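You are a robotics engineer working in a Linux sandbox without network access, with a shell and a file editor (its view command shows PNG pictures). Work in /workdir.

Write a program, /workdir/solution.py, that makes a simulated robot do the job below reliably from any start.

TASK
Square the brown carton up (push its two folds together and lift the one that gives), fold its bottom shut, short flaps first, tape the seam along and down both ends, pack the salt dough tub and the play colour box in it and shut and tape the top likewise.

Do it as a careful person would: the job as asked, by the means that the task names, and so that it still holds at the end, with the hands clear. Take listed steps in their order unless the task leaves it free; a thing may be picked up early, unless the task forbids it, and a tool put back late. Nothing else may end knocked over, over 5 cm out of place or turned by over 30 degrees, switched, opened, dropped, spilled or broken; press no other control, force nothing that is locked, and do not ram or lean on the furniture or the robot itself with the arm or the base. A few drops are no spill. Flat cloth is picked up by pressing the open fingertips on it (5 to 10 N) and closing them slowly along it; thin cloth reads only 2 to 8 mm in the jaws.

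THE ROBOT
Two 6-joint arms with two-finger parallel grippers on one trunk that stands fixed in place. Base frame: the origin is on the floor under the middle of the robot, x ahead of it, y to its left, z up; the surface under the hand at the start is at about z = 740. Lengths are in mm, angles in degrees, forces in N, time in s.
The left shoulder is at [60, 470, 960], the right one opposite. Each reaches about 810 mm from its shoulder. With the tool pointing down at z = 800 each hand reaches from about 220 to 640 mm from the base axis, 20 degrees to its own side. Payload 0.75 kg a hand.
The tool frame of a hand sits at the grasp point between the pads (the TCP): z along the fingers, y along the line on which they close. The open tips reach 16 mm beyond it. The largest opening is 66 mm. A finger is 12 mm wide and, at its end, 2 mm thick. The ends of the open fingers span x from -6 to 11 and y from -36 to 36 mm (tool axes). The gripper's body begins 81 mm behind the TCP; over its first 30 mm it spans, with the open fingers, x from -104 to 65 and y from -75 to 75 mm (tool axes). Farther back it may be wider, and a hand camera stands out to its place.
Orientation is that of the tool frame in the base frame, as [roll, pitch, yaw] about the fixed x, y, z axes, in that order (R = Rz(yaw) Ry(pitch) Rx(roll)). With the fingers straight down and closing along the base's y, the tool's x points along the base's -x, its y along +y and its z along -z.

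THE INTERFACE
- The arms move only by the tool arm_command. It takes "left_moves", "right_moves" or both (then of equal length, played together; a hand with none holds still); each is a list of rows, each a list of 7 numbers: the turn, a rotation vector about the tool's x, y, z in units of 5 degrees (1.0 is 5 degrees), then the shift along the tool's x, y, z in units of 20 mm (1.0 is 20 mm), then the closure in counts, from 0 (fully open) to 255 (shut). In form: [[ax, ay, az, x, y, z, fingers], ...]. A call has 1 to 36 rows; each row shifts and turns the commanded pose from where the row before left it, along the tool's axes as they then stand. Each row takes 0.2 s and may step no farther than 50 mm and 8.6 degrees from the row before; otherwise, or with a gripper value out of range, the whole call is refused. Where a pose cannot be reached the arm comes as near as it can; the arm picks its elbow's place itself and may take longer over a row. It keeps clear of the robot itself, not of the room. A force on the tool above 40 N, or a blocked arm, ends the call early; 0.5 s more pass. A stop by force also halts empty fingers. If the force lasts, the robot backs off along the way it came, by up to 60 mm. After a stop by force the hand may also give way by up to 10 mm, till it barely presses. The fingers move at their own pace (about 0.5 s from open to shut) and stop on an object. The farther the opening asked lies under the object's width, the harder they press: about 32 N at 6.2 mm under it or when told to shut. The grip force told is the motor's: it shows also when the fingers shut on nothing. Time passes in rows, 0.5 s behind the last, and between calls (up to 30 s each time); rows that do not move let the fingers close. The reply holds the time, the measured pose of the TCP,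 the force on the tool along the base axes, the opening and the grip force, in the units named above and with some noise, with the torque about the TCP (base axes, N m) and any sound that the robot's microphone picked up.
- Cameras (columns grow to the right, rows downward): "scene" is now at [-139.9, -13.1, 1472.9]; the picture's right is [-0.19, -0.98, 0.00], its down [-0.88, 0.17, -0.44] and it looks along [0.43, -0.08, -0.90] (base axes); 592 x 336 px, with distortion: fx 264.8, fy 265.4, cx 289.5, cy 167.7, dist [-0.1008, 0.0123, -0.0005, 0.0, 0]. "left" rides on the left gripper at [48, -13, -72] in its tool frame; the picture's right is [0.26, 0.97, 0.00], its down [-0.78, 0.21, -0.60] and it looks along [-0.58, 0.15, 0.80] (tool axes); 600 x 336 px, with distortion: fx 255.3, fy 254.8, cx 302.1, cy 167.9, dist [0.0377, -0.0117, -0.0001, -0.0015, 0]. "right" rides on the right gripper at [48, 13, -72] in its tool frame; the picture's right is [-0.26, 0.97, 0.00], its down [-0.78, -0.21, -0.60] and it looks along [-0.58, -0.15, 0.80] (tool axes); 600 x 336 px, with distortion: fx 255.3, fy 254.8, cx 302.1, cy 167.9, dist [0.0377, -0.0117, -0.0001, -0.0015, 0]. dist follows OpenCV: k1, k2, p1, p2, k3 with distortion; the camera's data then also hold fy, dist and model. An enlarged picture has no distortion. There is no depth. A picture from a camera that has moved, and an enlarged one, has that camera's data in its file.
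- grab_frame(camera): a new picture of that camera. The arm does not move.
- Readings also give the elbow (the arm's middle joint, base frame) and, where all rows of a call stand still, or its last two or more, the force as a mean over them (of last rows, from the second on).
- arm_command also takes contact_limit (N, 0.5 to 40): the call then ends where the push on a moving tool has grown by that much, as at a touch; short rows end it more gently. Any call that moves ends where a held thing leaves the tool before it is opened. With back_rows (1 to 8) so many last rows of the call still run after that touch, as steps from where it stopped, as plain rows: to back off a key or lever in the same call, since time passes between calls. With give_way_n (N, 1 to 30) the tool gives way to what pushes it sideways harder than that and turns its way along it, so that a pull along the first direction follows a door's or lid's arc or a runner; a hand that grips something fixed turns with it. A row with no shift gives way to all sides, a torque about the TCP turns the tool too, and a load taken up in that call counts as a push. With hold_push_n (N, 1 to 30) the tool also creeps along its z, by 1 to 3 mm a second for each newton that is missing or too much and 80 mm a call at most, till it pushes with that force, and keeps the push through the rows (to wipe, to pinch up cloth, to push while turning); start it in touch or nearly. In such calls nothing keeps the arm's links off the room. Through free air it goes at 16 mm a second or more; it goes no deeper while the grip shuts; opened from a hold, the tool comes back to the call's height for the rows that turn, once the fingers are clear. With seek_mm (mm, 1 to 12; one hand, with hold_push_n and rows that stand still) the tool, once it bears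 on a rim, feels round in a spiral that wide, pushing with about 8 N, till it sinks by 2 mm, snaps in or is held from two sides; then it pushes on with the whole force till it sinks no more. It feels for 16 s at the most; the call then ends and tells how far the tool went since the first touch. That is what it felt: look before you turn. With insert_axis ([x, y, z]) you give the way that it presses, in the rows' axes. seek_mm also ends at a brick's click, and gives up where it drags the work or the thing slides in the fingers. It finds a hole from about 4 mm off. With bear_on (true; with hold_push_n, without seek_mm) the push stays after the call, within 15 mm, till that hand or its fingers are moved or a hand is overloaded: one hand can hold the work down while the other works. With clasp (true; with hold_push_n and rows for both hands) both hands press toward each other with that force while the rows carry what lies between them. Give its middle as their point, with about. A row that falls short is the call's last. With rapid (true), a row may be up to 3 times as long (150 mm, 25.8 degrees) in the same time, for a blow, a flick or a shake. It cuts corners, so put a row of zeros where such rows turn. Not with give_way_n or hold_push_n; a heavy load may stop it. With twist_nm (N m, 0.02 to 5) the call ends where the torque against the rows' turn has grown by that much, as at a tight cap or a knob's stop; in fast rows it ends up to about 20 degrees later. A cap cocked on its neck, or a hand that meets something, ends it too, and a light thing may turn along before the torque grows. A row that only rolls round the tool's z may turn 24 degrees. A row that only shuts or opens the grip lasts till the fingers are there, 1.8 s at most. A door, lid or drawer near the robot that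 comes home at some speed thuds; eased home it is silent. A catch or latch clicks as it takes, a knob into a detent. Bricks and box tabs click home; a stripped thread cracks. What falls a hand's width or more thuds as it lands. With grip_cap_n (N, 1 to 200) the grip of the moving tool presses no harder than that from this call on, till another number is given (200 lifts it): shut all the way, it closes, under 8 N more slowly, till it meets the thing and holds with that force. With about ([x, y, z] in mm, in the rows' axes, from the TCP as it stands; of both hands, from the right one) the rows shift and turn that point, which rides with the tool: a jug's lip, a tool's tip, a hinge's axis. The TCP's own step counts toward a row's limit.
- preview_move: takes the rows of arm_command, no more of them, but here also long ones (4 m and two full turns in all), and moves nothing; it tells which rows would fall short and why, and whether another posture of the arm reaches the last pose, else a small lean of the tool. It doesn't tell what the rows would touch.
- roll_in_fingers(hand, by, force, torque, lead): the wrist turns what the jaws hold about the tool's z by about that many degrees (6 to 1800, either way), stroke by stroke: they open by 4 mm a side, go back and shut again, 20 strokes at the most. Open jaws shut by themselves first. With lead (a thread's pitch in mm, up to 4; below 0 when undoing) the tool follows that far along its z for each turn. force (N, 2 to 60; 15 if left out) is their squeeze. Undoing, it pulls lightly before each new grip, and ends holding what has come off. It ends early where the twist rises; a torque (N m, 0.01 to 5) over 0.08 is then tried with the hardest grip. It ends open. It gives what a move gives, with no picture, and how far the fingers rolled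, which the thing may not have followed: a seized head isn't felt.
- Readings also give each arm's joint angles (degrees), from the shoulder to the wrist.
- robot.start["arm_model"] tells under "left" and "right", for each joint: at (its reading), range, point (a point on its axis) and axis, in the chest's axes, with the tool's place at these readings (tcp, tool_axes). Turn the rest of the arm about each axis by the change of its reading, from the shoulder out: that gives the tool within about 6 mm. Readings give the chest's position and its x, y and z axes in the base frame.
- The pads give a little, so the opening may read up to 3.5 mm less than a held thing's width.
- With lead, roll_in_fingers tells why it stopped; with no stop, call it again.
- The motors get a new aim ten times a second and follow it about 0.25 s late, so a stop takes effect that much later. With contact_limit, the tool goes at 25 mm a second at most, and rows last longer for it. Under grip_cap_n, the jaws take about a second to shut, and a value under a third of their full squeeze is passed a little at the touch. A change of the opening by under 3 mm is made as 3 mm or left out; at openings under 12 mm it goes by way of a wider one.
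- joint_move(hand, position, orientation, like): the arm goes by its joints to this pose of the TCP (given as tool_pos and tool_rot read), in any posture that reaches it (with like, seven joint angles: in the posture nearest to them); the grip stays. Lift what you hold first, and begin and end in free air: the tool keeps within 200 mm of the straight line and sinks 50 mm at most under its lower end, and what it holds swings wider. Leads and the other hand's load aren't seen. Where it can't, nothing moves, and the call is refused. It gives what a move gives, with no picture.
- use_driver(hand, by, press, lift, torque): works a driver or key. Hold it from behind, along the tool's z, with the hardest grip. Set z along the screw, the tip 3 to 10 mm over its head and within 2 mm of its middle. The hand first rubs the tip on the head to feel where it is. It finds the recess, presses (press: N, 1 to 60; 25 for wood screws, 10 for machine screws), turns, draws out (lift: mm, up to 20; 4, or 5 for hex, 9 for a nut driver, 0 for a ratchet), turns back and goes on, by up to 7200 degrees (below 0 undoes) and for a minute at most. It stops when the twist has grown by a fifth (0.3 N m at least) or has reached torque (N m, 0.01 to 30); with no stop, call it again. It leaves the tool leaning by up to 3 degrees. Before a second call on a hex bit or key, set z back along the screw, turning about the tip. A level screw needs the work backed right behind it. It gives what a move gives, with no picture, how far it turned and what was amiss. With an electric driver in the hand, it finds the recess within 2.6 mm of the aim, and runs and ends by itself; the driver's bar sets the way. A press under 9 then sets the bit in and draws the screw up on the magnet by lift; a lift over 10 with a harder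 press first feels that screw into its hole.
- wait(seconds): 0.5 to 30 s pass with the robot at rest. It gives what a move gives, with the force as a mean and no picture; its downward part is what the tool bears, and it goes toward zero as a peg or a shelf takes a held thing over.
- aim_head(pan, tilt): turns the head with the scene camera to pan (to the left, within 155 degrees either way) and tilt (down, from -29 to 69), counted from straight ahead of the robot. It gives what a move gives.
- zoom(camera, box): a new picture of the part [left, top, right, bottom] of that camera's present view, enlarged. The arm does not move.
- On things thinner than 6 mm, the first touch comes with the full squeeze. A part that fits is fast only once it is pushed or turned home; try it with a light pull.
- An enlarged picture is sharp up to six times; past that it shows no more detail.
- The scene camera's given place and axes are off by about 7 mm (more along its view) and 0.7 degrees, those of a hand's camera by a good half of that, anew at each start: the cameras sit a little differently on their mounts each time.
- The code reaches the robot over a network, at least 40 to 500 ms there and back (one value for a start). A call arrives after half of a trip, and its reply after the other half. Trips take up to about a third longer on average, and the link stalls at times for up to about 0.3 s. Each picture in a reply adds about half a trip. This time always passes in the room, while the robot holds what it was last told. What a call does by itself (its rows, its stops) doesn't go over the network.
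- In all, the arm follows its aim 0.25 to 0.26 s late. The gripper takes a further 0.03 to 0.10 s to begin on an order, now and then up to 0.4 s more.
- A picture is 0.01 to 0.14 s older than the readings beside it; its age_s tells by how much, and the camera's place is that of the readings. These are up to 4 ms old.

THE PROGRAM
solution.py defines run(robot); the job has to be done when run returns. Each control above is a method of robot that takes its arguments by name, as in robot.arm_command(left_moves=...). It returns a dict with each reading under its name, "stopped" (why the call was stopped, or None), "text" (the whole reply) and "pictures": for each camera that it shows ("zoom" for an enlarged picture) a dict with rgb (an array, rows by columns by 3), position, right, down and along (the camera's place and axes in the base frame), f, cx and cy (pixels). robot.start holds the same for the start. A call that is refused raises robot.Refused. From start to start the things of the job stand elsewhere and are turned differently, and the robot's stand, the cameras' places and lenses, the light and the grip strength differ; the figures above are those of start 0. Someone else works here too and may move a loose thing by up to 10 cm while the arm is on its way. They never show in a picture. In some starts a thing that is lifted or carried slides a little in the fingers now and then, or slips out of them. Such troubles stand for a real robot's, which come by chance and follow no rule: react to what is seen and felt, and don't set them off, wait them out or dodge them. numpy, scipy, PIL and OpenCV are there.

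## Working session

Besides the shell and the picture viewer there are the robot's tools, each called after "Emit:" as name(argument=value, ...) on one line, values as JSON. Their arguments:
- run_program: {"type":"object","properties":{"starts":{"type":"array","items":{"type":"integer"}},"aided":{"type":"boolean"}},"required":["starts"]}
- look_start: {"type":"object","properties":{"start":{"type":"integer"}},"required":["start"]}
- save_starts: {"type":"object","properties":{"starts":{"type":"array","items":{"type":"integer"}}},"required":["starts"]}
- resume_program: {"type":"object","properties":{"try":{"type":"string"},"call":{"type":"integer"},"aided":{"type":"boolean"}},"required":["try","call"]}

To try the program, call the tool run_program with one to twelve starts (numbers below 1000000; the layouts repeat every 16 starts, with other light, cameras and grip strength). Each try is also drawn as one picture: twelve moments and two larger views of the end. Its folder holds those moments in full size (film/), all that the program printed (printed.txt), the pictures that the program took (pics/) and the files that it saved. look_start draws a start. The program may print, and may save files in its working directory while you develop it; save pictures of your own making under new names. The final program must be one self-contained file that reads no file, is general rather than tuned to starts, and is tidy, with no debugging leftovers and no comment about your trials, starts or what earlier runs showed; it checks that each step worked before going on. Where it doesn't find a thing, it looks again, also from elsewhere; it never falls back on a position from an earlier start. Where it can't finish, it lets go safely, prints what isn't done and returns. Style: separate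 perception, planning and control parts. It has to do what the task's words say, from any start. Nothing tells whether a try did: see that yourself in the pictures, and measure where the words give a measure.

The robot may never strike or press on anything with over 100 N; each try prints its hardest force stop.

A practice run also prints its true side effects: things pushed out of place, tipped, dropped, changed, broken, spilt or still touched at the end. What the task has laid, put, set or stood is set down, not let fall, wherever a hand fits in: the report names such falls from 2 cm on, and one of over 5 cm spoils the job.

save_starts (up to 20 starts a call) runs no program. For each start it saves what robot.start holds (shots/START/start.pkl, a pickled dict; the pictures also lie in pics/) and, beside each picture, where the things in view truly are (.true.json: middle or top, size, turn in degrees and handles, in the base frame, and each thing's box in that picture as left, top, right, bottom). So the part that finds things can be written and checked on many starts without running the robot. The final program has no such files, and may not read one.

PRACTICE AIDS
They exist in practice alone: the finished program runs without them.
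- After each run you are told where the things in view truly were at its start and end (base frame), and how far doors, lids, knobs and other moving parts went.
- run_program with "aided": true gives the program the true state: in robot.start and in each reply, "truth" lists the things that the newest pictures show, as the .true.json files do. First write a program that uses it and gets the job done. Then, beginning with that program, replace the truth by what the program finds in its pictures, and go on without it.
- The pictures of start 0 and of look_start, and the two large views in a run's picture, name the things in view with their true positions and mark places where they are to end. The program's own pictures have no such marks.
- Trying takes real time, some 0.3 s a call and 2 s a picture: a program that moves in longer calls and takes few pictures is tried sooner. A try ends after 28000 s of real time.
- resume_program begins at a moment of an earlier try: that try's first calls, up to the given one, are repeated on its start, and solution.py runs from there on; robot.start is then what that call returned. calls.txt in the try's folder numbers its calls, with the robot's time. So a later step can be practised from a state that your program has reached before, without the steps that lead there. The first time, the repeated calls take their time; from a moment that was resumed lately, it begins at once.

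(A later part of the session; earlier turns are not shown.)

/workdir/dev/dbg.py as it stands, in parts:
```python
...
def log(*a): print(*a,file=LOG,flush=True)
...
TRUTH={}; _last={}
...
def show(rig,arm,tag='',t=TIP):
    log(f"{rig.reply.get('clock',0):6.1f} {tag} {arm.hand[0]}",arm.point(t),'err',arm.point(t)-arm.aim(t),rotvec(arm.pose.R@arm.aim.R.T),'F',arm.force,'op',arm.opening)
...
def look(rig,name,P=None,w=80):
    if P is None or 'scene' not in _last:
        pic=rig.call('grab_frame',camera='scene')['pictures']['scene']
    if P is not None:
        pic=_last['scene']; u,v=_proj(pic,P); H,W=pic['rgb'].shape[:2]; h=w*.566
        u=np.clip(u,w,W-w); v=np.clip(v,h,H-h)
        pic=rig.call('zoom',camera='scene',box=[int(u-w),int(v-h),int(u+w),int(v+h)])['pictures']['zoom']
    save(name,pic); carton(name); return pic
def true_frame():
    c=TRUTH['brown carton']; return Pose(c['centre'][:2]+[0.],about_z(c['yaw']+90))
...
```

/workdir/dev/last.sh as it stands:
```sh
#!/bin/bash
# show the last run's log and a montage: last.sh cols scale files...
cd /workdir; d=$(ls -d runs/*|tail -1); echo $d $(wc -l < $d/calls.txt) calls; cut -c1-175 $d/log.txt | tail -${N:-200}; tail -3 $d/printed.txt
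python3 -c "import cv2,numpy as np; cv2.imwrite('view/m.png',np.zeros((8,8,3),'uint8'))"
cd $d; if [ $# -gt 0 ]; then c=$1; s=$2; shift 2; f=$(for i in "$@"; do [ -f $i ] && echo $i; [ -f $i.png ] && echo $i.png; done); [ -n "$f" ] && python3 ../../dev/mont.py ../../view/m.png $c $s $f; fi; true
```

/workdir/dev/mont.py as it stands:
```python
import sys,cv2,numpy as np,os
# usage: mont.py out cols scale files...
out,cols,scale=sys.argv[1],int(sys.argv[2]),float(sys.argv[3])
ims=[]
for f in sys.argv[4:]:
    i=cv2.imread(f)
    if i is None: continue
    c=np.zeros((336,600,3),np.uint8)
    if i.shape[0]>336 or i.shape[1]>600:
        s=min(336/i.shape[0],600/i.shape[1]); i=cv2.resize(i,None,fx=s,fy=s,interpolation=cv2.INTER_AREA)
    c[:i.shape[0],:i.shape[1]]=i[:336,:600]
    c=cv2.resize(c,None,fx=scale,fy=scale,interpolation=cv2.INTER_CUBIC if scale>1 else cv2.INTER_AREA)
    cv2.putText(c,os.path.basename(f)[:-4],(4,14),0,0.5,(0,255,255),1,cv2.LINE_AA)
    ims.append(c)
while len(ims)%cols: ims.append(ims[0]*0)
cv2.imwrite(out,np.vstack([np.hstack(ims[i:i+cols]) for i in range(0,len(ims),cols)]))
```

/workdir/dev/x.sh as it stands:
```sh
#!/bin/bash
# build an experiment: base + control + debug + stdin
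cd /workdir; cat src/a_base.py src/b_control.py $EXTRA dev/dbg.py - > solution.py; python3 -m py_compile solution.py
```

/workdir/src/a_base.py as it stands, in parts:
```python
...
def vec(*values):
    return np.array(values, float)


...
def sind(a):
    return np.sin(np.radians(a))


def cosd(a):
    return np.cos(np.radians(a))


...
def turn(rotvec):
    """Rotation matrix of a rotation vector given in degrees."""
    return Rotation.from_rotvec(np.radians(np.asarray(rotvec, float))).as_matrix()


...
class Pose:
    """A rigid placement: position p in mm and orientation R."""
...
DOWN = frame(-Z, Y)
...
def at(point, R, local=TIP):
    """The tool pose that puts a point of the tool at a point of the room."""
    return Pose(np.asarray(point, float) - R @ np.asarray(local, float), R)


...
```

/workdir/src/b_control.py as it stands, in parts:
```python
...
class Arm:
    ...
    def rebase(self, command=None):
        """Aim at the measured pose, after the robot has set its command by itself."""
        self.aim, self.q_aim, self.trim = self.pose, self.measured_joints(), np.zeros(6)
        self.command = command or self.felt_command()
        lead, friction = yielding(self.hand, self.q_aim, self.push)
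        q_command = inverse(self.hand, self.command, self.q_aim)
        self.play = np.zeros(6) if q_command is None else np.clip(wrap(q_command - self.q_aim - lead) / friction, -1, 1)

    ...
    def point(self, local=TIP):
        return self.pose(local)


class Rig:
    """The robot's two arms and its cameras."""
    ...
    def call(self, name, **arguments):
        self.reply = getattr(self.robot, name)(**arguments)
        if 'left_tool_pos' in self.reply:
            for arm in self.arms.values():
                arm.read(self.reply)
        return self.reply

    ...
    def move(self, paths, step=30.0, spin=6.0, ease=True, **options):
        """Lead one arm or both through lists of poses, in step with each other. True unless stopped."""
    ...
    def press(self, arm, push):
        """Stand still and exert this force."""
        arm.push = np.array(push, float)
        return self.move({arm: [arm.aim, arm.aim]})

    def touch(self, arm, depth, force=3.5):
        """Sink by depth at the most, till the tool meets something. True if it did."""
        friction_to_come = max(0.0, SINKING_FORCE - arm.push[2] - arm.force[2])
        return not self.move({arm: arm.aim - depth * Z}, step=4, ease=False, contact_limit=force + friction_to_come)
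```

```bash
cd /workdir; dev/last.sh 3 0.8 push t15 t45 t86 rel end | sed 's/[a-z]*f=-\?0 \?//g'
```

```text
runs/030_start12 42 calls
   T s0 ([403.0, 5.0, 742.0], -90.0, 0) bw=178 lw=2
   9.8 tub l [441.3 197.7 780.8] err [-0.7  1.7 -1.2] [ 0.   0.1 -0. ] F [ 1.8 -1.4  5.6] op 52.6
  12.2 carry l [298.7 340.5 796. ] err [-1.3  0.5 -1. ] [-0.   0.2  0.4] F [ 5.4 -4.1 -4.8] op 52.6
  23.3 touch l [403.8 118.2 738.7] err [ 0.1 -0.1  0.1] [ 0.2 -0.1 -0.2] F [-0.6  0.7  1.8] op 0.0
  23.3 touch r [ 401.8 -250.   737.3] err [0. 0. 0.] [0. 0. 0.] F [ 0.3 -0.8  0.9] op 0.0
  24.7 in l [408.2 111.1 738.7] err [ 5.2  7.1 -0. ] [0.2 0.1 0.8] F [-6.4  9.   7.8] op 0.0
  24.7 in r [ 406.3 -231.7  742.6] err [3.3 3.3 2.3] [ 0.3 -0.6  0.4] F [-7.  -4.9  2.6] op 0.0
   T in ([403.0, 7.0, 742.0], -90.0, 0) bw=178 lw=2 
  25.8 push l [407.4 108.8 738.4] err [ 4.4  4.8 -0.3] [ 0.2 -0.1  0.6] F [-3.4 16.4  7.2] op 0.0
  25.8 push r [ 405.8 -229.5  742.9] err [2.8 5.5 2.6] [ 0.2 -0.7  1.1] F [ -6.4 -14.5   3. ] op 0.0
   T push ([403.0, 9.0, 742.0], -90.0, 0) bw=178 lw=2 
  26.9 th6 r [ 406.7 -227.   751.6] err [3.7 2.1 1.6] [-0.2 -0.9  1. ] F [  0.8 -13.   -5.4] op 0.0
   T t6 ([401.0, 11.0, 744.0], -89.0, 1) bw=178 lw=2 
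  27.8 th10 r [ 407.4 -226.2  761.4] err [4.4 1.8 1.8] [-0.1 -1.1  0.9] F [  0.  -12.4  -5.4] op 0.0
   T t10 ([400.0, 12.0, 747.0], -89.0, 3) bw=178 lw=2 
  28.9 th15 r [ 406.8 -224.9  773. ] err [3.8 0.7 1.4] [ 0.1 -0.7  0.7] F [ -0.4 -11.2  -5.2] op 0.0
   T t15 ([399.0, 12.0, 751.0], -89.0, 5) bw=178 lw=2 
  30.0 th22 r [ 408.8 -223.1  789.4] err [ 5.8 -2.5  1.6] [-0.1 -0.6  0.5] F [  0.6 -10.6  -4.9] op 0.0
   T t22 ([399.0, 13.0, 756.0], -88.0, 8) bw=178 lw=2 
  31.1 th30 r [ 410.8 -219.6  806.6] err [ 7.8 -7.1  1.3] [-0.5 -1.  -0.3] F [ 0.1 -9.3 -4.5] op 0.0
   T t30 ([400.0, 14.0, 761.0], -88.0, 11) bw=178 lw=2 
  32.5 th45 r [ 416.9 -206.9  836.5] err [ 13.9 -16.    2.2] [-0.6 -1.1 -1.2] F [  1.5 -12.9  -3. ] op 0.0
   T t45 ([404.0, 22.0, 769.0], -88.0, 16) bw=178 lw=2 
  34.0 th60 r [ 406.4 -163.2  857.6] err [ 3.4 -0.7  1. ] [-0.2 -0.8  0.4] F [-7.5 -9.8  1. ] op 0.0
   T t60 ([402.0, 20.0, 745.0], -90.0, 2) bw=127 lw=53 rw=53
  35.5 th75 r [ 404.6 -127.2  873. ] err [1.6 1.9 2.4] [ 0.1 -0.6  0.4] F [-7.6 -9.1 -0.2] op 0.0
   T t75 ([402.0, 19.0, 743.0], -91.0, 1) bw=110 lw=70 rw=70
  36.9 th86 r [ 405.  -100.8  878.3] err [2.  2.  3.2] [ 0.2 -0.8  0.3] F [ -7.3 -10.4   1. ] op 0.0
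   T t86 ([402.0, 19.0, 743.0], -91.0, 1) bw=98 lw=82 rw=82
   T rel ([397.0, 12.0, 742.0], -90.0, 0) bw=151 lw=29 rw=29
   T end ([397.0, 12.0, 742.0], -90.0, 0) bw=151 lw=29 rw=29
```

View /workdir/view/m.png

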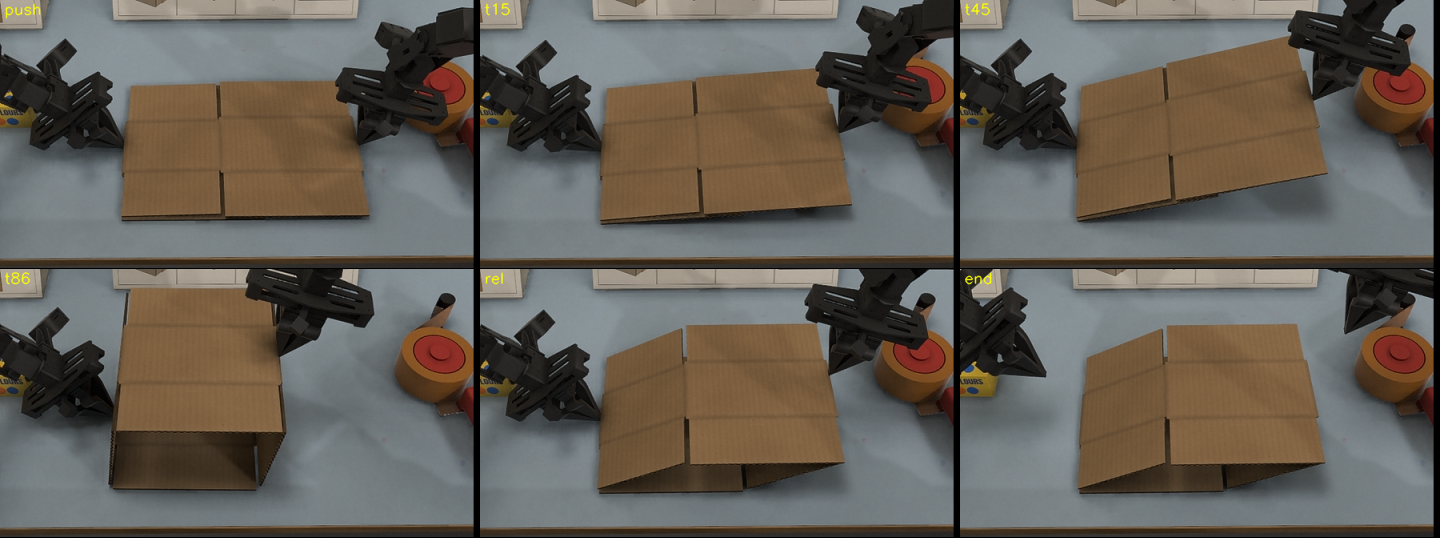

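```bash
cd /workdir; tail -9 runs/030_start12/calls.txt | tr '\n' ';'; dev/x.sh <<'EOF'
def run(robot):
    rig=Rig(robot); L,R=rig.left,rig.right
    look(rig,'s0'); C=Pose((403,5,0))
    RR=turn([12,0,0])@DOWN
    for k in range(3):
        rig.call('wait',seconds=30); look(rig,'w'); show(rig,R,'wait'); show(rig,L,'wait')
    R.rebase()
    rig.move({R:[at(C(0,-100-140*cosd(th)-10,737+140*sind(th)),RR) for th in (80,70,60,50,40)]},step=10); look(rig,'rel',C(0,-60,780),100); show(rig,R,'rel')
    rig.move({R:R.aim+vec(0,-30,80)}); look(rig,'end',C(0,-60,780),100); rig.call('wait',seconds=30); look(rig,'end',C(0,-60,780),100)
EOF
```

```text
34 35.5 s arm_command;35 35.6 s zoom;36 36.9 s arm_command;37 36.9 s zoom;38 40.0 s arm_command;39 40.0 s zoom;40 42.2 s arm_command;41 47.8 s wait;42 47.9 s zoom;
```

Emit:
resume_program(try="030_start12", call=37, aided=true)

```text
start 12: the program ran to its end; ended at 165 s after 13 calls; force stops 0; side effects: parcel left is still touched; picture: runs/031_start12/film.png
truly, at the start (base frame, mm): brown carton middle [403.0, 5.0, 742.0], turned -90.0 degrees; salt dough tub middle [442.0, 196.0, 771.0], turned 13.0 degrees; brown carton inside top [361.0, 5.0, 813.0], turned -90.0 degrees; play colour box middle [466.0, 296.0, 765.0], turned -91.0 degrees; brown carton back bottom flap middle [319.0, -135.0, 751.0], turned to 0.0 degrees (shut 90.0, open 0.0); brown carton back wall middle [403.0, -135.0, 751.0], turned to 178.0 degrees (shut 90.0, open 0.0); brown carton front bottom flap middle [319.0, 5.0, 742.0], turned to 0.0 degrees (shut 90.0, open 0.0); brown carton left bottom flap middle [323.0, 35.0, 748.0], turned to 0.0 degrees (shut 90.0, open 0.0); brown carton back top flap middle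 [487.0, -135.0, 751.0], turned to 0.0 degrees (shut 90.0, open 0.0); brown carton left wall middle [403.0, 35.0, 748.0], turned to 2.0 degrees (shut 90.0, open 0.0); brown carton front top flap middle [487.0, 5.0, 742.0], turned to 0.0 degrees (shut 90.0, open 0.0); brown carton left top flap middle [483.0, 35.0, 748.0], turned to 0.0 degrees (shut 90.0, open 0.0); pin cap middle [423.0, 450.0, 749.0], turned 90.0 degrees; press piston middle [528.0, 445.0, 777.0], turned 90.0 degrees; noodle die middle [328.0, 450.0, 747.0], turned 90.0 degrees; red tape gun middle [442.0, -371.0, 769.0], turned 10.0 degrees
truly, at the end (base frame, mm): brown carton middle [397.0, 10.0, 742.0], turned -90.0 degrees; salt dough tub middle [301.0, 340.0, 771.0], turned 13.0 degrees; brown carton inside top [355.0, 10.0, 814.0], turned -90.0 degrees; play colour box middle [466.0, 296.0, 765.0], turned -91.0 degrees; brown carton left wall middle [397.0, 59.0, 792.0], turned to 41.6 degrees (shut 90.0, open 0.0); brown carton left top flap middle [477.0, 60.0, 792.0], turned to 0.0 degrees (shut 90.0, open 0.0); brown carton left bottom flap middle [317.0, 59.0, 792.0], turned to -0.0 degrees (shut 90.0, open 0.0); brown carton front top flap middle [481.0, 11.0, 742.0], turned to 0.2 degrees (shut 90.0, open 0.0); brown carton front bottom flap middle [313.0, 10.0, 742.0], turned to 0.4 degrees (shut 90.0, open 0.0); brown carton right wall middle [398.0, -143.0, 789.0], turned to 41.6 degrees (shut 90.0, open 0.0); brown carton back wall middle [398.0, -94.0, 839.0], turned to 138.4 degrees (shut 90.0, open 0.0); brown carton right top flap middle [478.0, -143.0, 789.0], turned to -0.0 degrees (shut 90.0, open 0.0); brown carton back top flap middle [482.0, -94.0, 839.0], turned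 to 0.0 degrees (shut 90.0, open 0.0); brown carton right bottom flap middle [318.0, -144.0, 789.0], turned to -0.0 degrees (shut 90.0, open 0.0); brown carton back bottom flap middle [314.0, -95.0, 839.0], turned to 0.0 degrees (shut 90.0, open 0.0); red tape gun middle [442.0, -371.0, 769.0], turned 10.0 degrees
truly, parts that move: brown carton back bottom flap turns from 90 (shut) to 0 (open) degrees: 0 at the start, 0 to 0 on the way, 0 at the end; brown carton back wall turns from 90 (shut) to 0 (open) degrees: 178 at the start, 93 to 178 on the way, 138.4 at the end; brown carton front bottom flap turns from 90 (shut) to 0 (open) degrees: 0 at the start, 0 to 0.5 on the way, 0.4 at the end; brown carton left bottom flap turns from 90 (shut) to 0 (open) degrees: 0 at the start, 0 to 0 on the way, -0 at the end; brown carton back top flap turns from 90 (shut) to 0 (open) degrees: 0 at the start, 0 to 0 on the way, 0 at the end; brown carton left wall turns from 90 (shut) to 0 (open) degrees: 2 at the start, 2 to 87 on the way, 41.6 at the end; brown carton front top flap turns from 90 (shut) to 0 (open) degrees: 0 at the start, 0 to 0.2 on the way, 0.2 at the end; brown carton left top flap turns from 90 (shut) to 0 (open) degrees: 0 at the start, 0 to 0 on the way, 0 at the end
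```

```bash
cd /workdir; dev/last.sh | sed 's/[a-z]*f=-\?0 \?//g'
```

```text
runs/031_start12 50 calls
   T s0 ([401.0, 18.0, 743.0], -91.0, 0) bw=98 lw=82 rw=82
   T w ([399.0, 14.0, 743.0], -90.0, 1) bw=94 lw=86 rw=86
   0.0 wait r [404.3 -97.1 879.1] err [-0.5  3.5  0.7] [ 0.1 -0.1  0.3] F [-1.8 -3.3  3.4] op 0.0
   0.0 wait l [403.3 115.8 738.7] err [-4.4 -4.7  0.1] [-0.   0.1 -0.7] F [0.8 3.5 0. ] op 0.0
   T w ([398.0, 13.0, 743.0], -90.0, 1) bw=93 lw=87 rw=87
   0.0 wait r [404.  -96.1 879.1] err [-0.8  4.5  0.7] [ 0.1 -0.2  0.4] F [-0.8 -1.7  2.2] op 0.0
   0.0 wait l [402.6 115.1 738.5] err [-5.1 -5.4 -0.1] [-0.   0.1 -0.7] F [-0.4  1.7 -1.1] op 0.0
   T w ([398.0, 13.0, 743.0], -90.0, 1) bw=93 lw=87 rw=87
   0.0 wait r [403.8 -95.7 879.2] err [-1.   4.9  0.8] [ 0.1 -0.1  0.4] F [ 0.7 -2.   3.8] op 0.0
   0.0 wait l [402.2 114.7 738.5] err [-5.5 -5.8 -0.1] [-0.   0.1 -0.8] F [ 0.3  2.1 -0.9] op 0.0
   T rel ([397.0, 12.0, 742.0], -90.0, 0) bw=138 lw=42 rw=42
   0.0 rel r [ 404.5 -212.   826.1] err [ 1.5  0.3 -0.9] [ 0.4  0.2 -0.4] F [-0.4  0.9  3.3] op 0.0
   T end ([397.0, 12.0, 742.0], -90.0, 0) bw=138 lw=42 rw=42
   T end ([397.0, 10.0, 742.0], -90.0, 0) bw=138 lw=42 rw=42
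```

```bash
cd /workdir; dev/x.sh <<'EOF'
def run(robot):
    rig=Rig(robot); L,R=rig.left,rig.right
    look(rig,'s0'); C=true_frame()
    R.push=vec(0,2.5,-1); R.rebase(); L.rebase()
    K=vec(0,6.5,7); log('contact',R.point(K),'corner',C(0,-100-140*cosd(82)-3.5,747+140*sind(82)))
    P0=R.point(K)+vec(0,140*cosd(82),-140*sind(82))
    P=lambda th:P0+vec(0,-140*cosd(th),140*sind(th))
    RR=lambda t:turn([t,0,0])@DOWN
    rig.move({R:at(P(86),RR(0),K)},step=5,spin=3); R.push=vec(0,2.5,-7); rig.move({R:at(P(93),RR(-5),K)},step=5,spin=3); show(rig,R,'lean',K); look(rig,'a',C(0,0,780),100)
    rig.move({L:[L.aim+vec(0,30,10),L.aim+vec(-60,120,200)]}); look(rig,'b',C(0,0,780),100)
    for th in (105,120,135,150,160):
        R.push=vec(0,np.interp(th,(90,130),(2.5,0)),-np.interp(th,(90,130),(7,4)))
        rig.move({R:at(P(th),RR(np.interp(th,(100,150),(-5,15))),K)},step=8,spin=3); show(rig,R,f'th{th}',K); look(rig,f't{th}',C(0,0,780),100)
    rig.call('wait',seconds=10); look(rig,'w',C(0,0,780),100)
    R.push=np.zeros(3)
    rig.move({R:[at(P(th),RR(15),K) for th in (145,130,115,100,85)]},step=10); look(rig,'rel',C(0,0,780),100)
    rig.move({R:R.aim+vec(0,-40,60)}); look(rig,'end',C(0,0,780),100); rig.call('wait',seconds=30); look(rig,'end',C(0,0,780),100)
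EOF
```

```text
(no output)
```

Emit:
resume_program(try="030_start12", call=37, aided=true)

```text
start 12: the program ran to its end; ended at 99 s after 24 calls; force stops 0; side effects: none; picture: runs/032_start12/film.png
truly, at the start (base frame, mm): brown carton middle [403.0, 5.0, 742.0], turned -90.0 degrees; salt dough tub middle [442.0, 196.0, 771.0], turned 13.0 degrees; brown carton inside top [361.0, 5.0, 813.0], turned -90.0 degrees; play colour box middle [466.0, 296.0, 765.0], turned -91.0 degrees; brown carton back bottom flap middle [319.0, -135.0, 751.0], turned to 0.0 degrees (shut 90.0, open 0.0); brown carton back wall middle [403.0, -135.0, 751.0], turned to 178.0 degrees (shut 90.0, open 0.0); brown carton front bottom flap middle [319.0, 5.0, 742.0], turned to 0.0 degrees (shut 90.0, open 0.0); brown carton left bottom flap middle [323.0, 35.0, 748.0], turned to 0.0 degrees (shut 90.0, open 0.0); brown carton back top flap middle [487.0, -135.0, 751.0], turned to 0.0 degrees (shut 90.0, open 0.0); brown carton left wall middle [403.0, 35.0, 748.0], turned to 2.0 degrees (shut 90.0, open 0.0); brown carton front top flap middle [487.0, 5.0, 742.0], turned to 0.0 degrees (shut 90.0, open 0.0); brown carton left top flap middle [483.0, 35.0, 748.0], turned to 0.0 degrees (shut 90.0, open 0.0); pin cap middle [423.0, 450.0, 749.0], turned 90.0 degrees; press piston middle [528.0, 445.0, 777.0], turned 90.0 degrees; noodle die middle [328.0, 450.0, 747.0], turned 90.0 degrees; red tape gun middle [442.0, -371.0, 769.0], turned 10.0 degrees
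truly, at the end (base frame, mm): brown carton middle [399.0, 153.0, 742.0], turned -93.0 degrees; salt dough tub middle [301.0, 340.0, 771.0], turned 13.0 degrees; play colour box middle [467.0, 302.0, 765.0], turned -92.0 degrees; brown carton left bottom flap middle [323.0, 234.0, 810.0], turned to -0.0 degrees (shut 90.0, open 0.0); brown carton left wall middle [403.0, 230.0, 810.0], turned to 68.9 degrees (shut 90.0, open 0.0); brown carton back bottom flap middle [313.0, 107.0, 876.0], turned to 0.0 degrees (shut 90.0, open 0.0); brown carton back wall middle [396.0, 103.0, 876.0], turned to 111.1 degrees (shut 90.0, open 0.0); brown carton left top flap middle [483.0, 225.0, 810.0], turned to 0.1 degrees (shut 90.0, open 0.0); brown carton back top flap middle [480.0, 99.0, 876.0], turned to 0.0 degrees (shut 90.0, open 0.0); brown carton right wall middle [392.0, 26.0, 808.0], turned to 68.9 degrees (shut 90.0, open 0.0); brown carton right top flap middle [472.0, 22.0, 808.0], turned to -0.0 degrees (shut 90.0, open 0.0); brown carton front bottom flap middle [315.0, 157.0, 742.0], turned to 0.4 degrees (shut 90.0, open 0.0); brown carton right bottom flap middle [313.0, 30.0, 808.0], turned to -0.0 degrees (shut 90.0, open 0.0); brown carton front top flap middle [483.0, 149.0, 742.0], turned to 0.1 degrees (shut 90.0, open 0.0); noodle die middle [328.0, 450.0, 747.0], turned 90.0 degrees; pin cap middle [423.0, 450.0, 749.0], turned 90.0 degrees
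truly, parts that move: brown carton back bottom flap turns from 90 (shut) to 0 (open) degrees: 0 at the start, 0 to 0 on the way, 0 at the end; brown carton back wall turns from 90 (shut) to 0 (open) degrees: 178 at the start, 53.3 to 178 on the way, 111.1 at the end; brown carton front bottom flap turns from 90 (shut) to 0 (open) degrees: 0 at the start, 0 to 0.5 on the way, 0.4 at the end; brown carton left bottom flap turns from 90 (shut) to 0 (open) degrees: 0 at the start, 0 to 0 on the way, -0 at the end; brown carton back top flap turns from 90 (shut) to 0 (open) degrees: 0 at the start, 0 to 0 on the way, 0 at the end; brown carton left wall turns from 90 (shut) to 0 (open) degrees: 2 at the start, 2 to 126.7 on the way, 68.9 at the end; brown carton front top flap turns from 90 (shut) to 0 (open) degrees: 0 at the start, 0 to 0.1 on the way, 0.1 at the end; brown carton left top flap turns from 90 (shut) to 0 (open) degrees: 0 at the start, 0 to 0.1 on the way, 0.1 at the end
```

```bash
cd /workdir; dev/last.sh 3 0.8 a b t120 t160 rel end | sed 's/[a-z]*f=-\?0 \?//g'
```

```text
runs/032_start12 61 calls
   T s0 ([401.0, 18.0, 743.0], -91.0, 0) bw=98 lw=82 rw=82
contact [404.6 -96.2 888.5] corner [ 398.9 -105.   885.6]
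  40.0 lean r [408.1 -72.5 890.5] err [ 3.5 -3.2  0.8] [ 0.   0.1 -0.4] F [-2.9 -9.2 11.8] op 0.0
   T a ([400.0, 17.0, 743.0], -91.0, 1) bw=88 lw=92 rw=92
   T b ([400.0, 17.0, 742.0], -91.0, 0) bw=88 lw=92 rw=92
  44.5 th105 r [407.5 -41.  886.6] err [ 2.8 -0.6  1.5] [ 0.3  0.1 -0.6] F [-3.2 -7.8 10.2] op 0.0
   T t105 ([400.0, 17.0, 742.0], -91.0, 0) bw=75 lw=105 rw=105
  46.4 th120 r [399.2  -3.7 864.6] err [-5.4  3.  -6.5] [-0.3  0.7  0.1] F [-3.9 -5.1  5.1] op 0.0
   T t120 ([393.0, 8.0, 742.0], -91.0, 0) bw=53 lw=127 rw=127
  48.0 th135 r [399.1  17.6 833.7] err [ -5.5  -4.7 -15.2] [-1.8  1.8  0.1] F [-10.6 -14.2   2.5] op 0.0
   T t135 ([394.0, 64.0, 742.0], -91.0, 0) bw=59 lw=121 rw=121
  49.7 th150 r [398.   38.  802.4] err [ -6.6  -6.5 -17.5] [-1.8  1.8  0.1] F [1.8 1.5 3.3] op 0.0
   T t150 ([397.0, 146.0, 742.0], -92.0, 0) bw=91 lw=89 rw=89
  51.5 th160 r [400.7  55.6 794.9] err [-3.9  0.7 -2.9] [-0.2  0.8  0. ] F [ -7.5 -10.8  10.3] op 0.0
   T t160 ([398.0, 148.0, 742.0], -93.0, 0) bw=83 lw=97 rw=97
   T w ([399.0, 148.0, 742.0], -93.0, 0) bw=83 lw=97 rw=97
   T rel ([399.0, 153.0, 742.0], -93.0, 0) bw=111 lw=69 rw=69
   T end ([399.0, 153.0, 742.0], -93.0, 0) bw=111 lw=69 rw=69
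   T end ([399.0, 153.0, 742.0], -93.0, 0) bw=111 lw=69 rw=69
```

View /workdir/view/m.png

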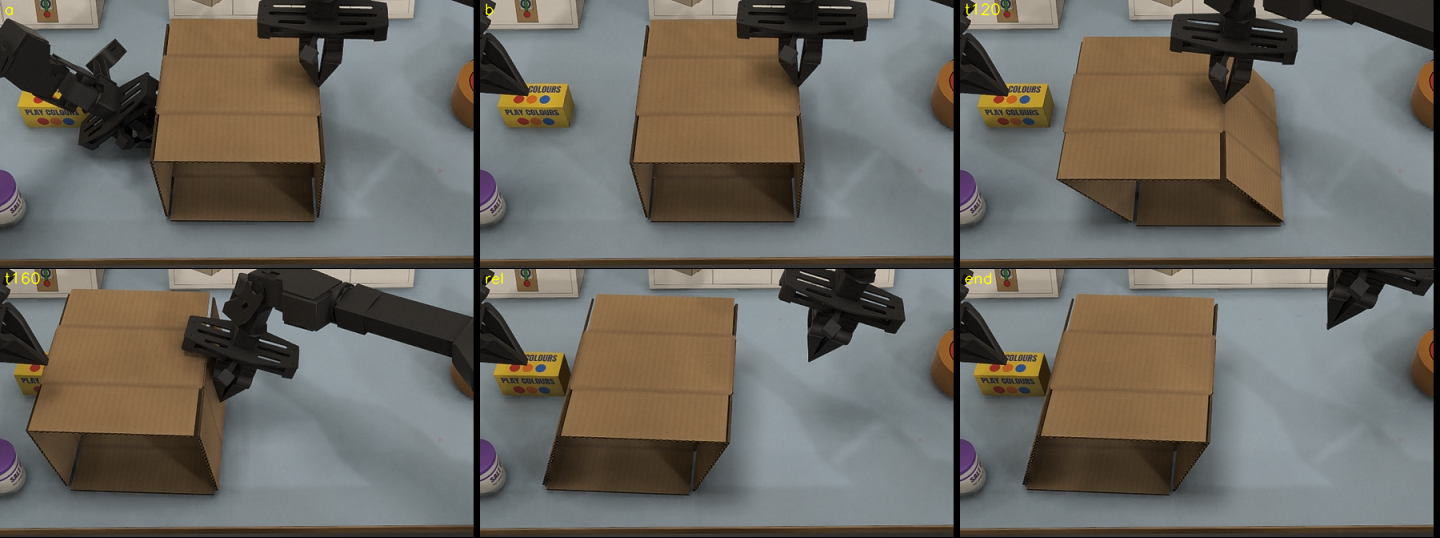

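```bash
cd /workdir; sed -n 42,48p runs/032_start12/calls.txt | tr '\n' ';'; dev/x.sh <<'EOF'
def run(robot):
    rig=Rig(robot); L,R=rig.left,rig.right
    look(rig,'s0'); C=true_frame()
    R.push=vec(0,1.5,-6); R.rebase(); L.rebase()
    RL=turn([-15,0,0])@DOWN
    P=lambda th:C(0,30-140*cosd(th),747+140*sind(th))
    rig.move({L:[at(vec(350,200,960),RL),at(P(105)+20*Z,RL)]}); rig.touch(L,40); show(rig,L,'touch')
    dz=L.point()[2]-P(105)[2]
    rig.press(L,(0,1.5,-6)); R.push=np.zeros(3); rig.move({R:[R.aim+vec(0,-20,10),R.aim+vec(0,-150,60)]}); look(rig,'a',C(0,0,780),100)
    for th in (120,135,150,160):
        L.push=vec(0,0,-np.interp(th,(110,140),(6,3)))
        rig.move({L:at(P(th)+dz*Z,RL)},step=8,spin=3); show(rig,L,f'th{th}'); look(rig,f't{th}',C(0,0,780),100)
    L.push=np.zeros(3)
    rig.move({L:[at(P(th)+(dz+(160-th)*.15)*Z,RL) for th in (145,130,115,100)]+[at(P(90)+40*Z,RL)]},step=10); look(rig,'rel',C(0,0,780),100)
    rig.call('wait',seconds=30); look(rig,'end',C(0,0,780),100)
EOF
```

```text
42 43.0 s arm_command;43 43.0 s zoom;44 44.5 s arm_command;45 44.5 s zoom;46 46.4 s arm_command;47 46.4 s zoom;48 48.0 s arm_command;
```

Emit:
resume_program(try="032_start12", call=45, aided=true)

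```text
start 12: the program ran to its end; ended at 96 s after 18 calls; force stops 0; side effects: none; picture: runs/033_start12/film.png
truly, at the start (base frame, mm): brown carton middle [403.0, 5.0, 742.0], turned -90.0 degrees; salt dough tub middle [442.0, 196.0, 771.0], turned 13.0 degrees; brown carton inside top [361.0, 5.0, 813.0], turned -90.0 degrees; play colour box middle [466.0, 296.0, 765.0], turned -91.0 degrees; brown carton back bottom flap middle [319.0, -135.0, 751.0], turned to 0.0 degrees (shut 90.0, open 0.0); brown carton back wall middle [403.0, -135.0, 751.0], turned to 178.0 degrees (shut 90.0, open 0.0); brown carton front bottom flap middle [319.0, 5.0, 742.0], turned to 0.0 degrees (shut 90.0, open 0.0); brown carton left bottom flap middle [323.0, 35.0, 748.0], turned to 0.0 degrees (shut 90.0, open 0.0); brown carton back top flap middle [487.0, -135.0, 751.0], turned to 0.0 degrees (shut 90.0, open 0.0); brown carton left wall middle [403.0, 35.0, 748.0], turned to 2.0 degrees (shut 90.0, open 0.0); brown carton front top flap middle [487.0, 5.0, 742.0], turned to 0.0 degrees (shut 90.0, open 0.0); brown carton left top flap middle [483.0, 35.0, 748.0], turned to 0.0 degrees (shut 90.0, open 0.0); pin cap middle [423.0, 450.0, 749.0], turned 90.0 degrees; press piston middle [528.0, 445.0, 777.0], turned 90.0 degrees; noodle die middle [328.0, 450.0, 747.0], turned 90.0 degrees; red tape gun middle [442.0, -371.0, 769.0], turned 10.0 degrees
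truly, at the end (base frame, mm): brown carton middle [388.0, -91.0, 742.0], turned -93.0 degrees; salt dough tub middle [301.0, 340.0, 771.0], turned 13.0 degrees; play colour box middle [466.0, 296.0, 765.0], turned -91.0 degrees; brown carton back wall middle [388.0, -109.0, 884.0], turned to 97.7 degrees (shut 90.0, open 0.0); brown carton back top flap middle [471.0, -113.0, 884.0], turned to 0.0 degrees (shut 90.0, open 0.0); brown carton left wall middle [393.0, 2.0, 813.0], turned to 82.3 degrees (shut 90.0, open 0.0); brown carton left top flap middle [472.0, -2.0, 813.0], turned to 0.0 degrees (shut 90.0, open 0.0); brown carton right wall middle [383.0, -202.0, 813.0], turned to 82.3 degrees (shut 90.0, open 0.0); brown carton right top flap middle [463.0, -205.0, 813.0], turned to -0.0 degrees (shut 90.0, open 0.0); brown carton back bottom flap middle [304.0, -106.0, 884.0], turned to 0.0 degrees (shut 90.0, open 0.0); brown carton left bottom flap middle [313.0, 5.0, 813.0], turned to -0.0 degrees (shut 90.0, open 0.0); brown carton right bottom flap middle [304.0, -198.0, 813.0], turned to -0.0 degrees (shut 90.0, open 0.0); brown carton front top flap middle [472.0, -95.0, 742.0], turned to 0.1 degrees (shut 90.0, open 0.0); red tape gun middle [442.0, -371.0, 769.0], turned 10.0 degrees; brown carton front bottom flap middle [305.0, -87.0, 742.0], turned to 0.4 degrees (shut 90.0, open 0.0); carton leaflet middle [767.0, -65.0, 873.0], turned -90.0 degrees
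truly, parts that move: brown carton back bottom flap turns from 90 (shut) to 0 (open) degrees: 0 at the start, 0 to 0 on the way, 0 at the end; brown carton back wall turns from 90 (shut) to 0 (open) degrees: 178 at the start, 45 to 178 on the way, 97.7 at the end; brown carton front bottom flap turns from 90 (shut) to 0 (open) degrees: 0 at the start, 0 to 0.5 on the way, 0.4 at the end; brown carton left bottom flap turns from 90 (shut) to 0 (open) degrees: 0 at the start, 0 to 0 on the way, -0 at the end; brown carton back top flap turns from 90 (shut) to 0 (open) degrees: 0 at the start, 0 to 0 on the way, 0 at the end; brown carton left wall turns from 90 (shut) to 0 (open) degrees: 2 at the start, 2 to 135 on the way, 82.3 at the end; brown carton front top flap turns from 90 (shut) to 0 (open) degrees: 0 at the start, 0 to 0.1 on the way, 0.1 at the end; brown carton left top flap turns from 90 (shut) to 0 (open) degrees: 0 at the start, 0 to 0 on the way, 0 at the end
```

```bash
cd /workdir; dev/last.sh 3 0.6 a t160 end | sed 's/[a-z]*f=-\?0 \?//g'
```

```text
runs/033_start12 63 calls
   T s0 ([400.0, 17.0, 742.0], -91.0, 0) bw=75 lw=105 rw=105
  50.2 touch l [409.   87.7 879.5] err [0. 0. 0.] [0. 0. 0.] F [-2.3  3.8 -0.3] op 0.0
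   T a ([400.0, 17.0, 742.0], -91.0, 0) bw=75 lw=105 rw=105
  54.9 th120 l [417.8 124.3 865.5] err [16.1  7.3 -0.1] [-0.7 -1.3  2.5] F [ 7.  -5.2  4.9] op 0.0
   T t120 ([400.0, 16.0, 742.0], -91.0, 0) bw=59 lw=121 rw=121
  56.6 th135 l [414.8 151.  843.1] err [12.5  5.  -0.2] [-0.7 -1.1  2.2] F [ 7.4 -4.7  2.6] op 0.0
   T t135 ([399.0, 13.0, 744.0], -90.0, 1) bw=45 lw=135 rw=135
  58.3 th150 l [411.7 173.3 807.2] err [ 9.   5.1 -7.2] [-0.2 -0.5  2.1] F [ 0.6 -1.8  3.4] op 0.0
   T t150 ([396.0, 12.0, 834.0], -90.0, 66) bw=66 lw=114 rw=114
  59.8 th160 l [411.9 183.9 785.9] err [ 9.1  5.4 -6.3] [-0.3 -0.5  2. ] F [ 1.1 -0.5  4.6] op 0.0
   T t160 ([396.0, 14.0, 836.0], -90.0, 69) bw=68 lw=112 rw=112
   T rel ([388.0, -91.0, 742.0], -93.0, 0) bw=98 lw=82 rw=82
   T end ([388.0, -91.0, 742.0], -93.0, 0) bw=98 lw=82 rw=82
```

View /workdir/view/m.png

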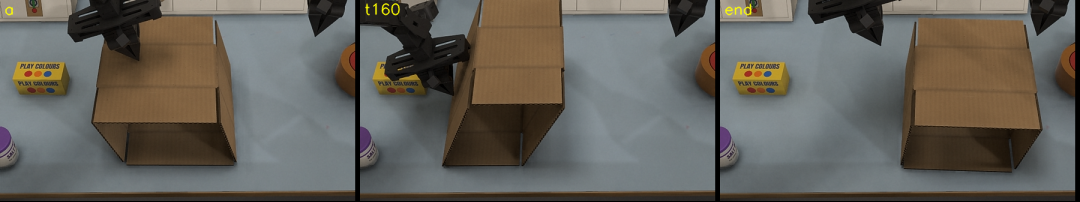

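```bash
cd /workdir; dev/x.sh <<'EOF'
def run(robot):
    rig=Rig(robot); L,R=rig.left,rig.right
    look(rig,'s0'); C=true_frame()
    R.push=vec(0,1.5,-6); R.rebase(); L.rebase()
    RL=turn([-40,0,0])@DOWN
    P=lambda th:C(0,-25-140*cosd(th),747+140*sind(th))
    rig.move({L:[at(vec(350,200,960),RL),at(P(105)+20*Z,RL)]}); rig.touch(L,40); show(rig,L,'touch')
    dz=L.point()[2]-P(105)[2]
    rig.press(L,(0,1.5,-6)); R.push=np.zeros(3); rig.move({R:[R.aim+vec(0,-20,10),R.aim+vec(0,-150,60)]}); look(rig,'a',C(0,0,780),100)
    for hold in (5,30,60):
        for th in (120,135,141):
            L.push=vec(0,0,-np.interp(th,(110,140),(6,4)))
            rig.move({L:at(P(th)+dz*Z,RL)},step=8,spin=3); look(rig,f't{th}',C(0,0,780),100)
        show(rig,L,f'th{th}')
        for _ in range(max(1,hold//30)): rig.call('wait',seconds=min(hold,30))
        look(rig,'w',C(0,0,780),100)
        L.push=np.zeros(3)
        rig.move({L:[at(P(th)+(dz+(141-th)*.15)*Z,RL) for th in (130,115,100)]+[at(P(90)+30*Z,RL)]},step=10); look(rig,f'rel{hold}',C(0,0,780),100)
        rig.call('wait',seconds=20); look(rig,'end',C(0,0,780),100); C=true_frame()
        th=TRUTH['brown carton left wall']['now']
        rig.move({L:at(P(th)+dz*Z,RL)},step=8); rig.press(L,(0,2.5,-9))
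        rig.move({L:at(P(105)+dz*Z,RL)},step=8)
    L.push=np.zeros(3); rig.move({L:[at(P(90)+(dz+3)*Z,RL),at(P(90)+60*Z,RL)]},step=10); look(rig,'end',C(0,0,780),100)
EOF
```

```text
(no output)
```

Emit:
resume_program(try="032_start12", call=45, aided=true)

```text
start 12: the program ran to its end; ended at 253 s after 54 calls; force stops 0; side effects: none; picture: runs/034_start12/film.png
truly, at the start (base frame, mm): brown carton middle [403.0, 5.0, 742.0], turned -90.0 degrees; salt dough tub middle [442.0, 196.0, 771.0], turned 13.0 degrees; brown carton inside top [361.0, 5.0, 813.0], turned -90.0 degrees; play colour box middle [466.0, 296.0, 765.0], turned -91.0 degrees; brown carton back bottom flap middle [319.0, -135.0, 751.0], turned to 0.0 degrees (shut 90.0, open 0.0); brown carton back wall middle [403.0, -135.0, 751.0], turned to 178.0 degrees (shut 90.0, open 0.0); brown carton front bottom flap middle [319.0, 5.0, 742.0], turned to 0.0 degrees (shut 90.0, open 0.0); brown carton left bottom flap middle [323.0, 35.0, 748.0], turned to 0.0 degrees (shut 90.0, open 0.0); brown carton back top flap middle [487.0, -135.0, 751.0], turned to 0.0 degrees (shut 90.0, open 0.0); brown carton left wall middle [403.0, 35.0, 748.0], turned to 2.0 degrees (shut 90.0, open 0.0); brown carton front top flap middle [487.0, 5.0, 742.0], turned to 0.0 degrees (shut 90.0, open 0.0); brown carton left top flap middle [483.0, 35.0, 748.0], turned to 0.0 degrees (shut 90.0, open 0.0); pin cap middle [423.0, 450.0, 749.0], turned 90.0 degrees; press piston middle [528.0, 445.0, 777.0], turned 90.0 degrees; noodle die middle [328.0, 450.0, 747.0], turned 90.0 degrees; red tape gun middle [442.0, -371.0, 769.0], turned 10.0 degrees
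truly, at the end (base frame, mm): brown carton middle [400.0, 18.0, 742.0], turned -90.0 degrees; salt dough tub middle [301.0, 340.0, 771.0], turned 13.0 degrees; play colour box middle [466.0, 296.0, 765.0], turned -91.0 degrees; brown carton back wall middle [400.0, 25.0, 885.0], turned to 87.3 degrees (shut 90.0, open 0.0); brown carton back top flap middle [484.0, 24.0, 885.0], turned to 0.0 degrees (shut 90.0, open 0.0); brown carton back bottom flap middle [316.0, 25.0, 885.0], turned to 0.0 degrees (shut 90.0, open 0.0); brown carton right wall middle [400.0, -81.0, 814.0], turned to 92.7 degrees (shut 90.0, open 0.0); brown carton right top flap middle [480.0, -81.0, 813.0], turned to 0.0 degrees (shut 90.0, open 0.0); brown carton left wall middle [401.0, 123.0, 814.0], turned to 92.7 degrees (shut 90.0, open 0.0); brown carton right bottom flap middle [320.0, -80.0, 813.0], turned to 0.0 degrees (shut 90.0, open 0.0); brown carton left top flap middle [481.0, 123.0, 814.0], turned to -0.0 degrees (shut 90.0, open 0.0); brown carton left bottom flap middle [321.0, 123.0, 814.0], turned to -0.0 degrees (shut 90.0, open 0.0); brown carton front bottom flap middle [316.0, 18.0, 742.0], turned to 0.4 degrees (shut 90.0, open 0.0); red tape gun middle [442.0, -371.0, 769.0], turned 10.0 degrees; carton leaflet middle [767.0, -65.0, 873.0], turned -90.0 degrees
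truly, parts that move: brown carton back bottom flap turns from 90 (shut) to 0 (open) degrees: 0 at the start, 0 to 0 on the way, 0 at the end; brown carton back wall turns from 90 (shut) to 0 (open) degrees: 178 at the start, 45 to 178 on the way, 87.3 at the end; brown carton front bottom flap turns from 90 (shut) to 0 (open) degrees: 0 at the start, 0 to 0.5 on the way, 0.4 at the end; brown carton left bottom flap turns from 90 (shut) to 0 (open) degrees: 0 at the start, 0 to 0 on the way, -0 at the end; brown carton back top flap turns from 90 (shut) to 0 (open) degrees: 0 at the start, 0 to 0 on the way, 0 at the end; brown carton left wall turns from 90 (shut) to 0 (open) degrees: 2 at the start, 2 to 135 on the way, 92.7 at the end; brown carton front top flap turns from 90 (shut) to 0 (open) degrees: 0 at the start, 0 to 0 on the way, 0 at the end; brown carton left top flap turns from 90 (shut) to 0 (open) degrees: 0 at the start, 0 to 0 on the way, -0 at the end
```

```bash
cd /workdir; dev/last.sh 3 0.6 a t141 end | sed 's/[a-z]*f=-\?0 \?//g'
```

```text
runs/034_start12 99 calls
   T s0 ([400.0, 17.0, 742.0], -91.0, 0) bw=75 lw=105 rw=105
  50.2 touch l [408.8  30.5 878.3] err [0. 0. 0.] [0. 0. 0.] F [-1.   2.2  0.5] op 0.0
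   T a ([400.0, 17.0, 742.0], -91.0, 0) bw=75 lw=105 rw=105
   T t120 ([399.0, 16.0, 742.0], -91.0, 0) bw=60 lw=120 rw=120
   T t135 ([399.0, 16.0, 742.0], -91.0, 0) bw=45 lw=135 rw=135
   T t141 ([399.0, 16.0, 742.0], -91.0, 0) bw=45 lw=135 rw=135
   0.0 th141 l [415.5  96.  843.1] err [14.  -4.8 11.9] [-2.6 -1.7  1.8] F [ 0.8 -2.5 14.8] op 0.0
   T w ([399.0, 16.0, 742.0], -91.0, 0) bw=45 lw=135 rw=135
   T rel5 ([399.0, 16.0, 742.0], -90.0, 0) bw=89 lw=91 rw=91
   T end ([399.0, 16.0, 742.0], -90.0, 0) bw=89 lw=91 rw=91
   T t120 ([399.0, 16.0, 742.0], -90.0, 0) bw=59 lw=121 rw=121
   T t135 ([399.0, 16.0, 742.0], -90.0, 0) bw=45 lw=135 rw=135
   T t141 ([399.0, 16.0, 742.0], -90.0, 0) bw=45 lw=135 rw=135
   0.0 th141 l [410.1  91.6 843. ] err [11.1 -8.2 11.8] [-2.5 -1.6  1.3] F [ 1.6 -4.8 15.1] op 0.0
   T w ([400.0, 17.0, 742.0], -90.0, 0) bw=45 lw=135 rw=135
   T rel30 ([400.0, 17.0, 742.0], -90.0, 0) bw=87 lw=93 rw=93
   T end ([400.0, 17.0, 742.0], -90.0, 0) bw=87 lw=93 rw=93
   T t120 ([400.0, 17.0, 742.0], -90.0, 0) bw=60 lw=120 rw=120
   T t135 ([400.0, 17.0, 742.0], -90.0, 0) bw=45 lw=135 rw=135
   T t141 ([400.0, 17.0, 742.0], -90.0, 0) bw=45 lw=135 rw=135
   0.0 th141 l [412.4  95.5 843. ] err [12.4 -5.3 11.8] [-2.4 -1.6  1.6] F [ 1.3 -3.7 14.7] op 0.0
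   T w ([400.0, 18.0, 742.0], -90.0, 0) bw=45 lw=135 rw=135
   T rel60 ([400.0, 18.0, 742.0], -90.0, 0) bw=87 lw=93 rw=93
   T end ([400.0, 18.0, 742.0], -90.0, 0) bw=87 lw=93 rw=93
   T end ([400.0, 18.0, 742.0], -90.0, 0) bw=87 lw=93 rw=93
```

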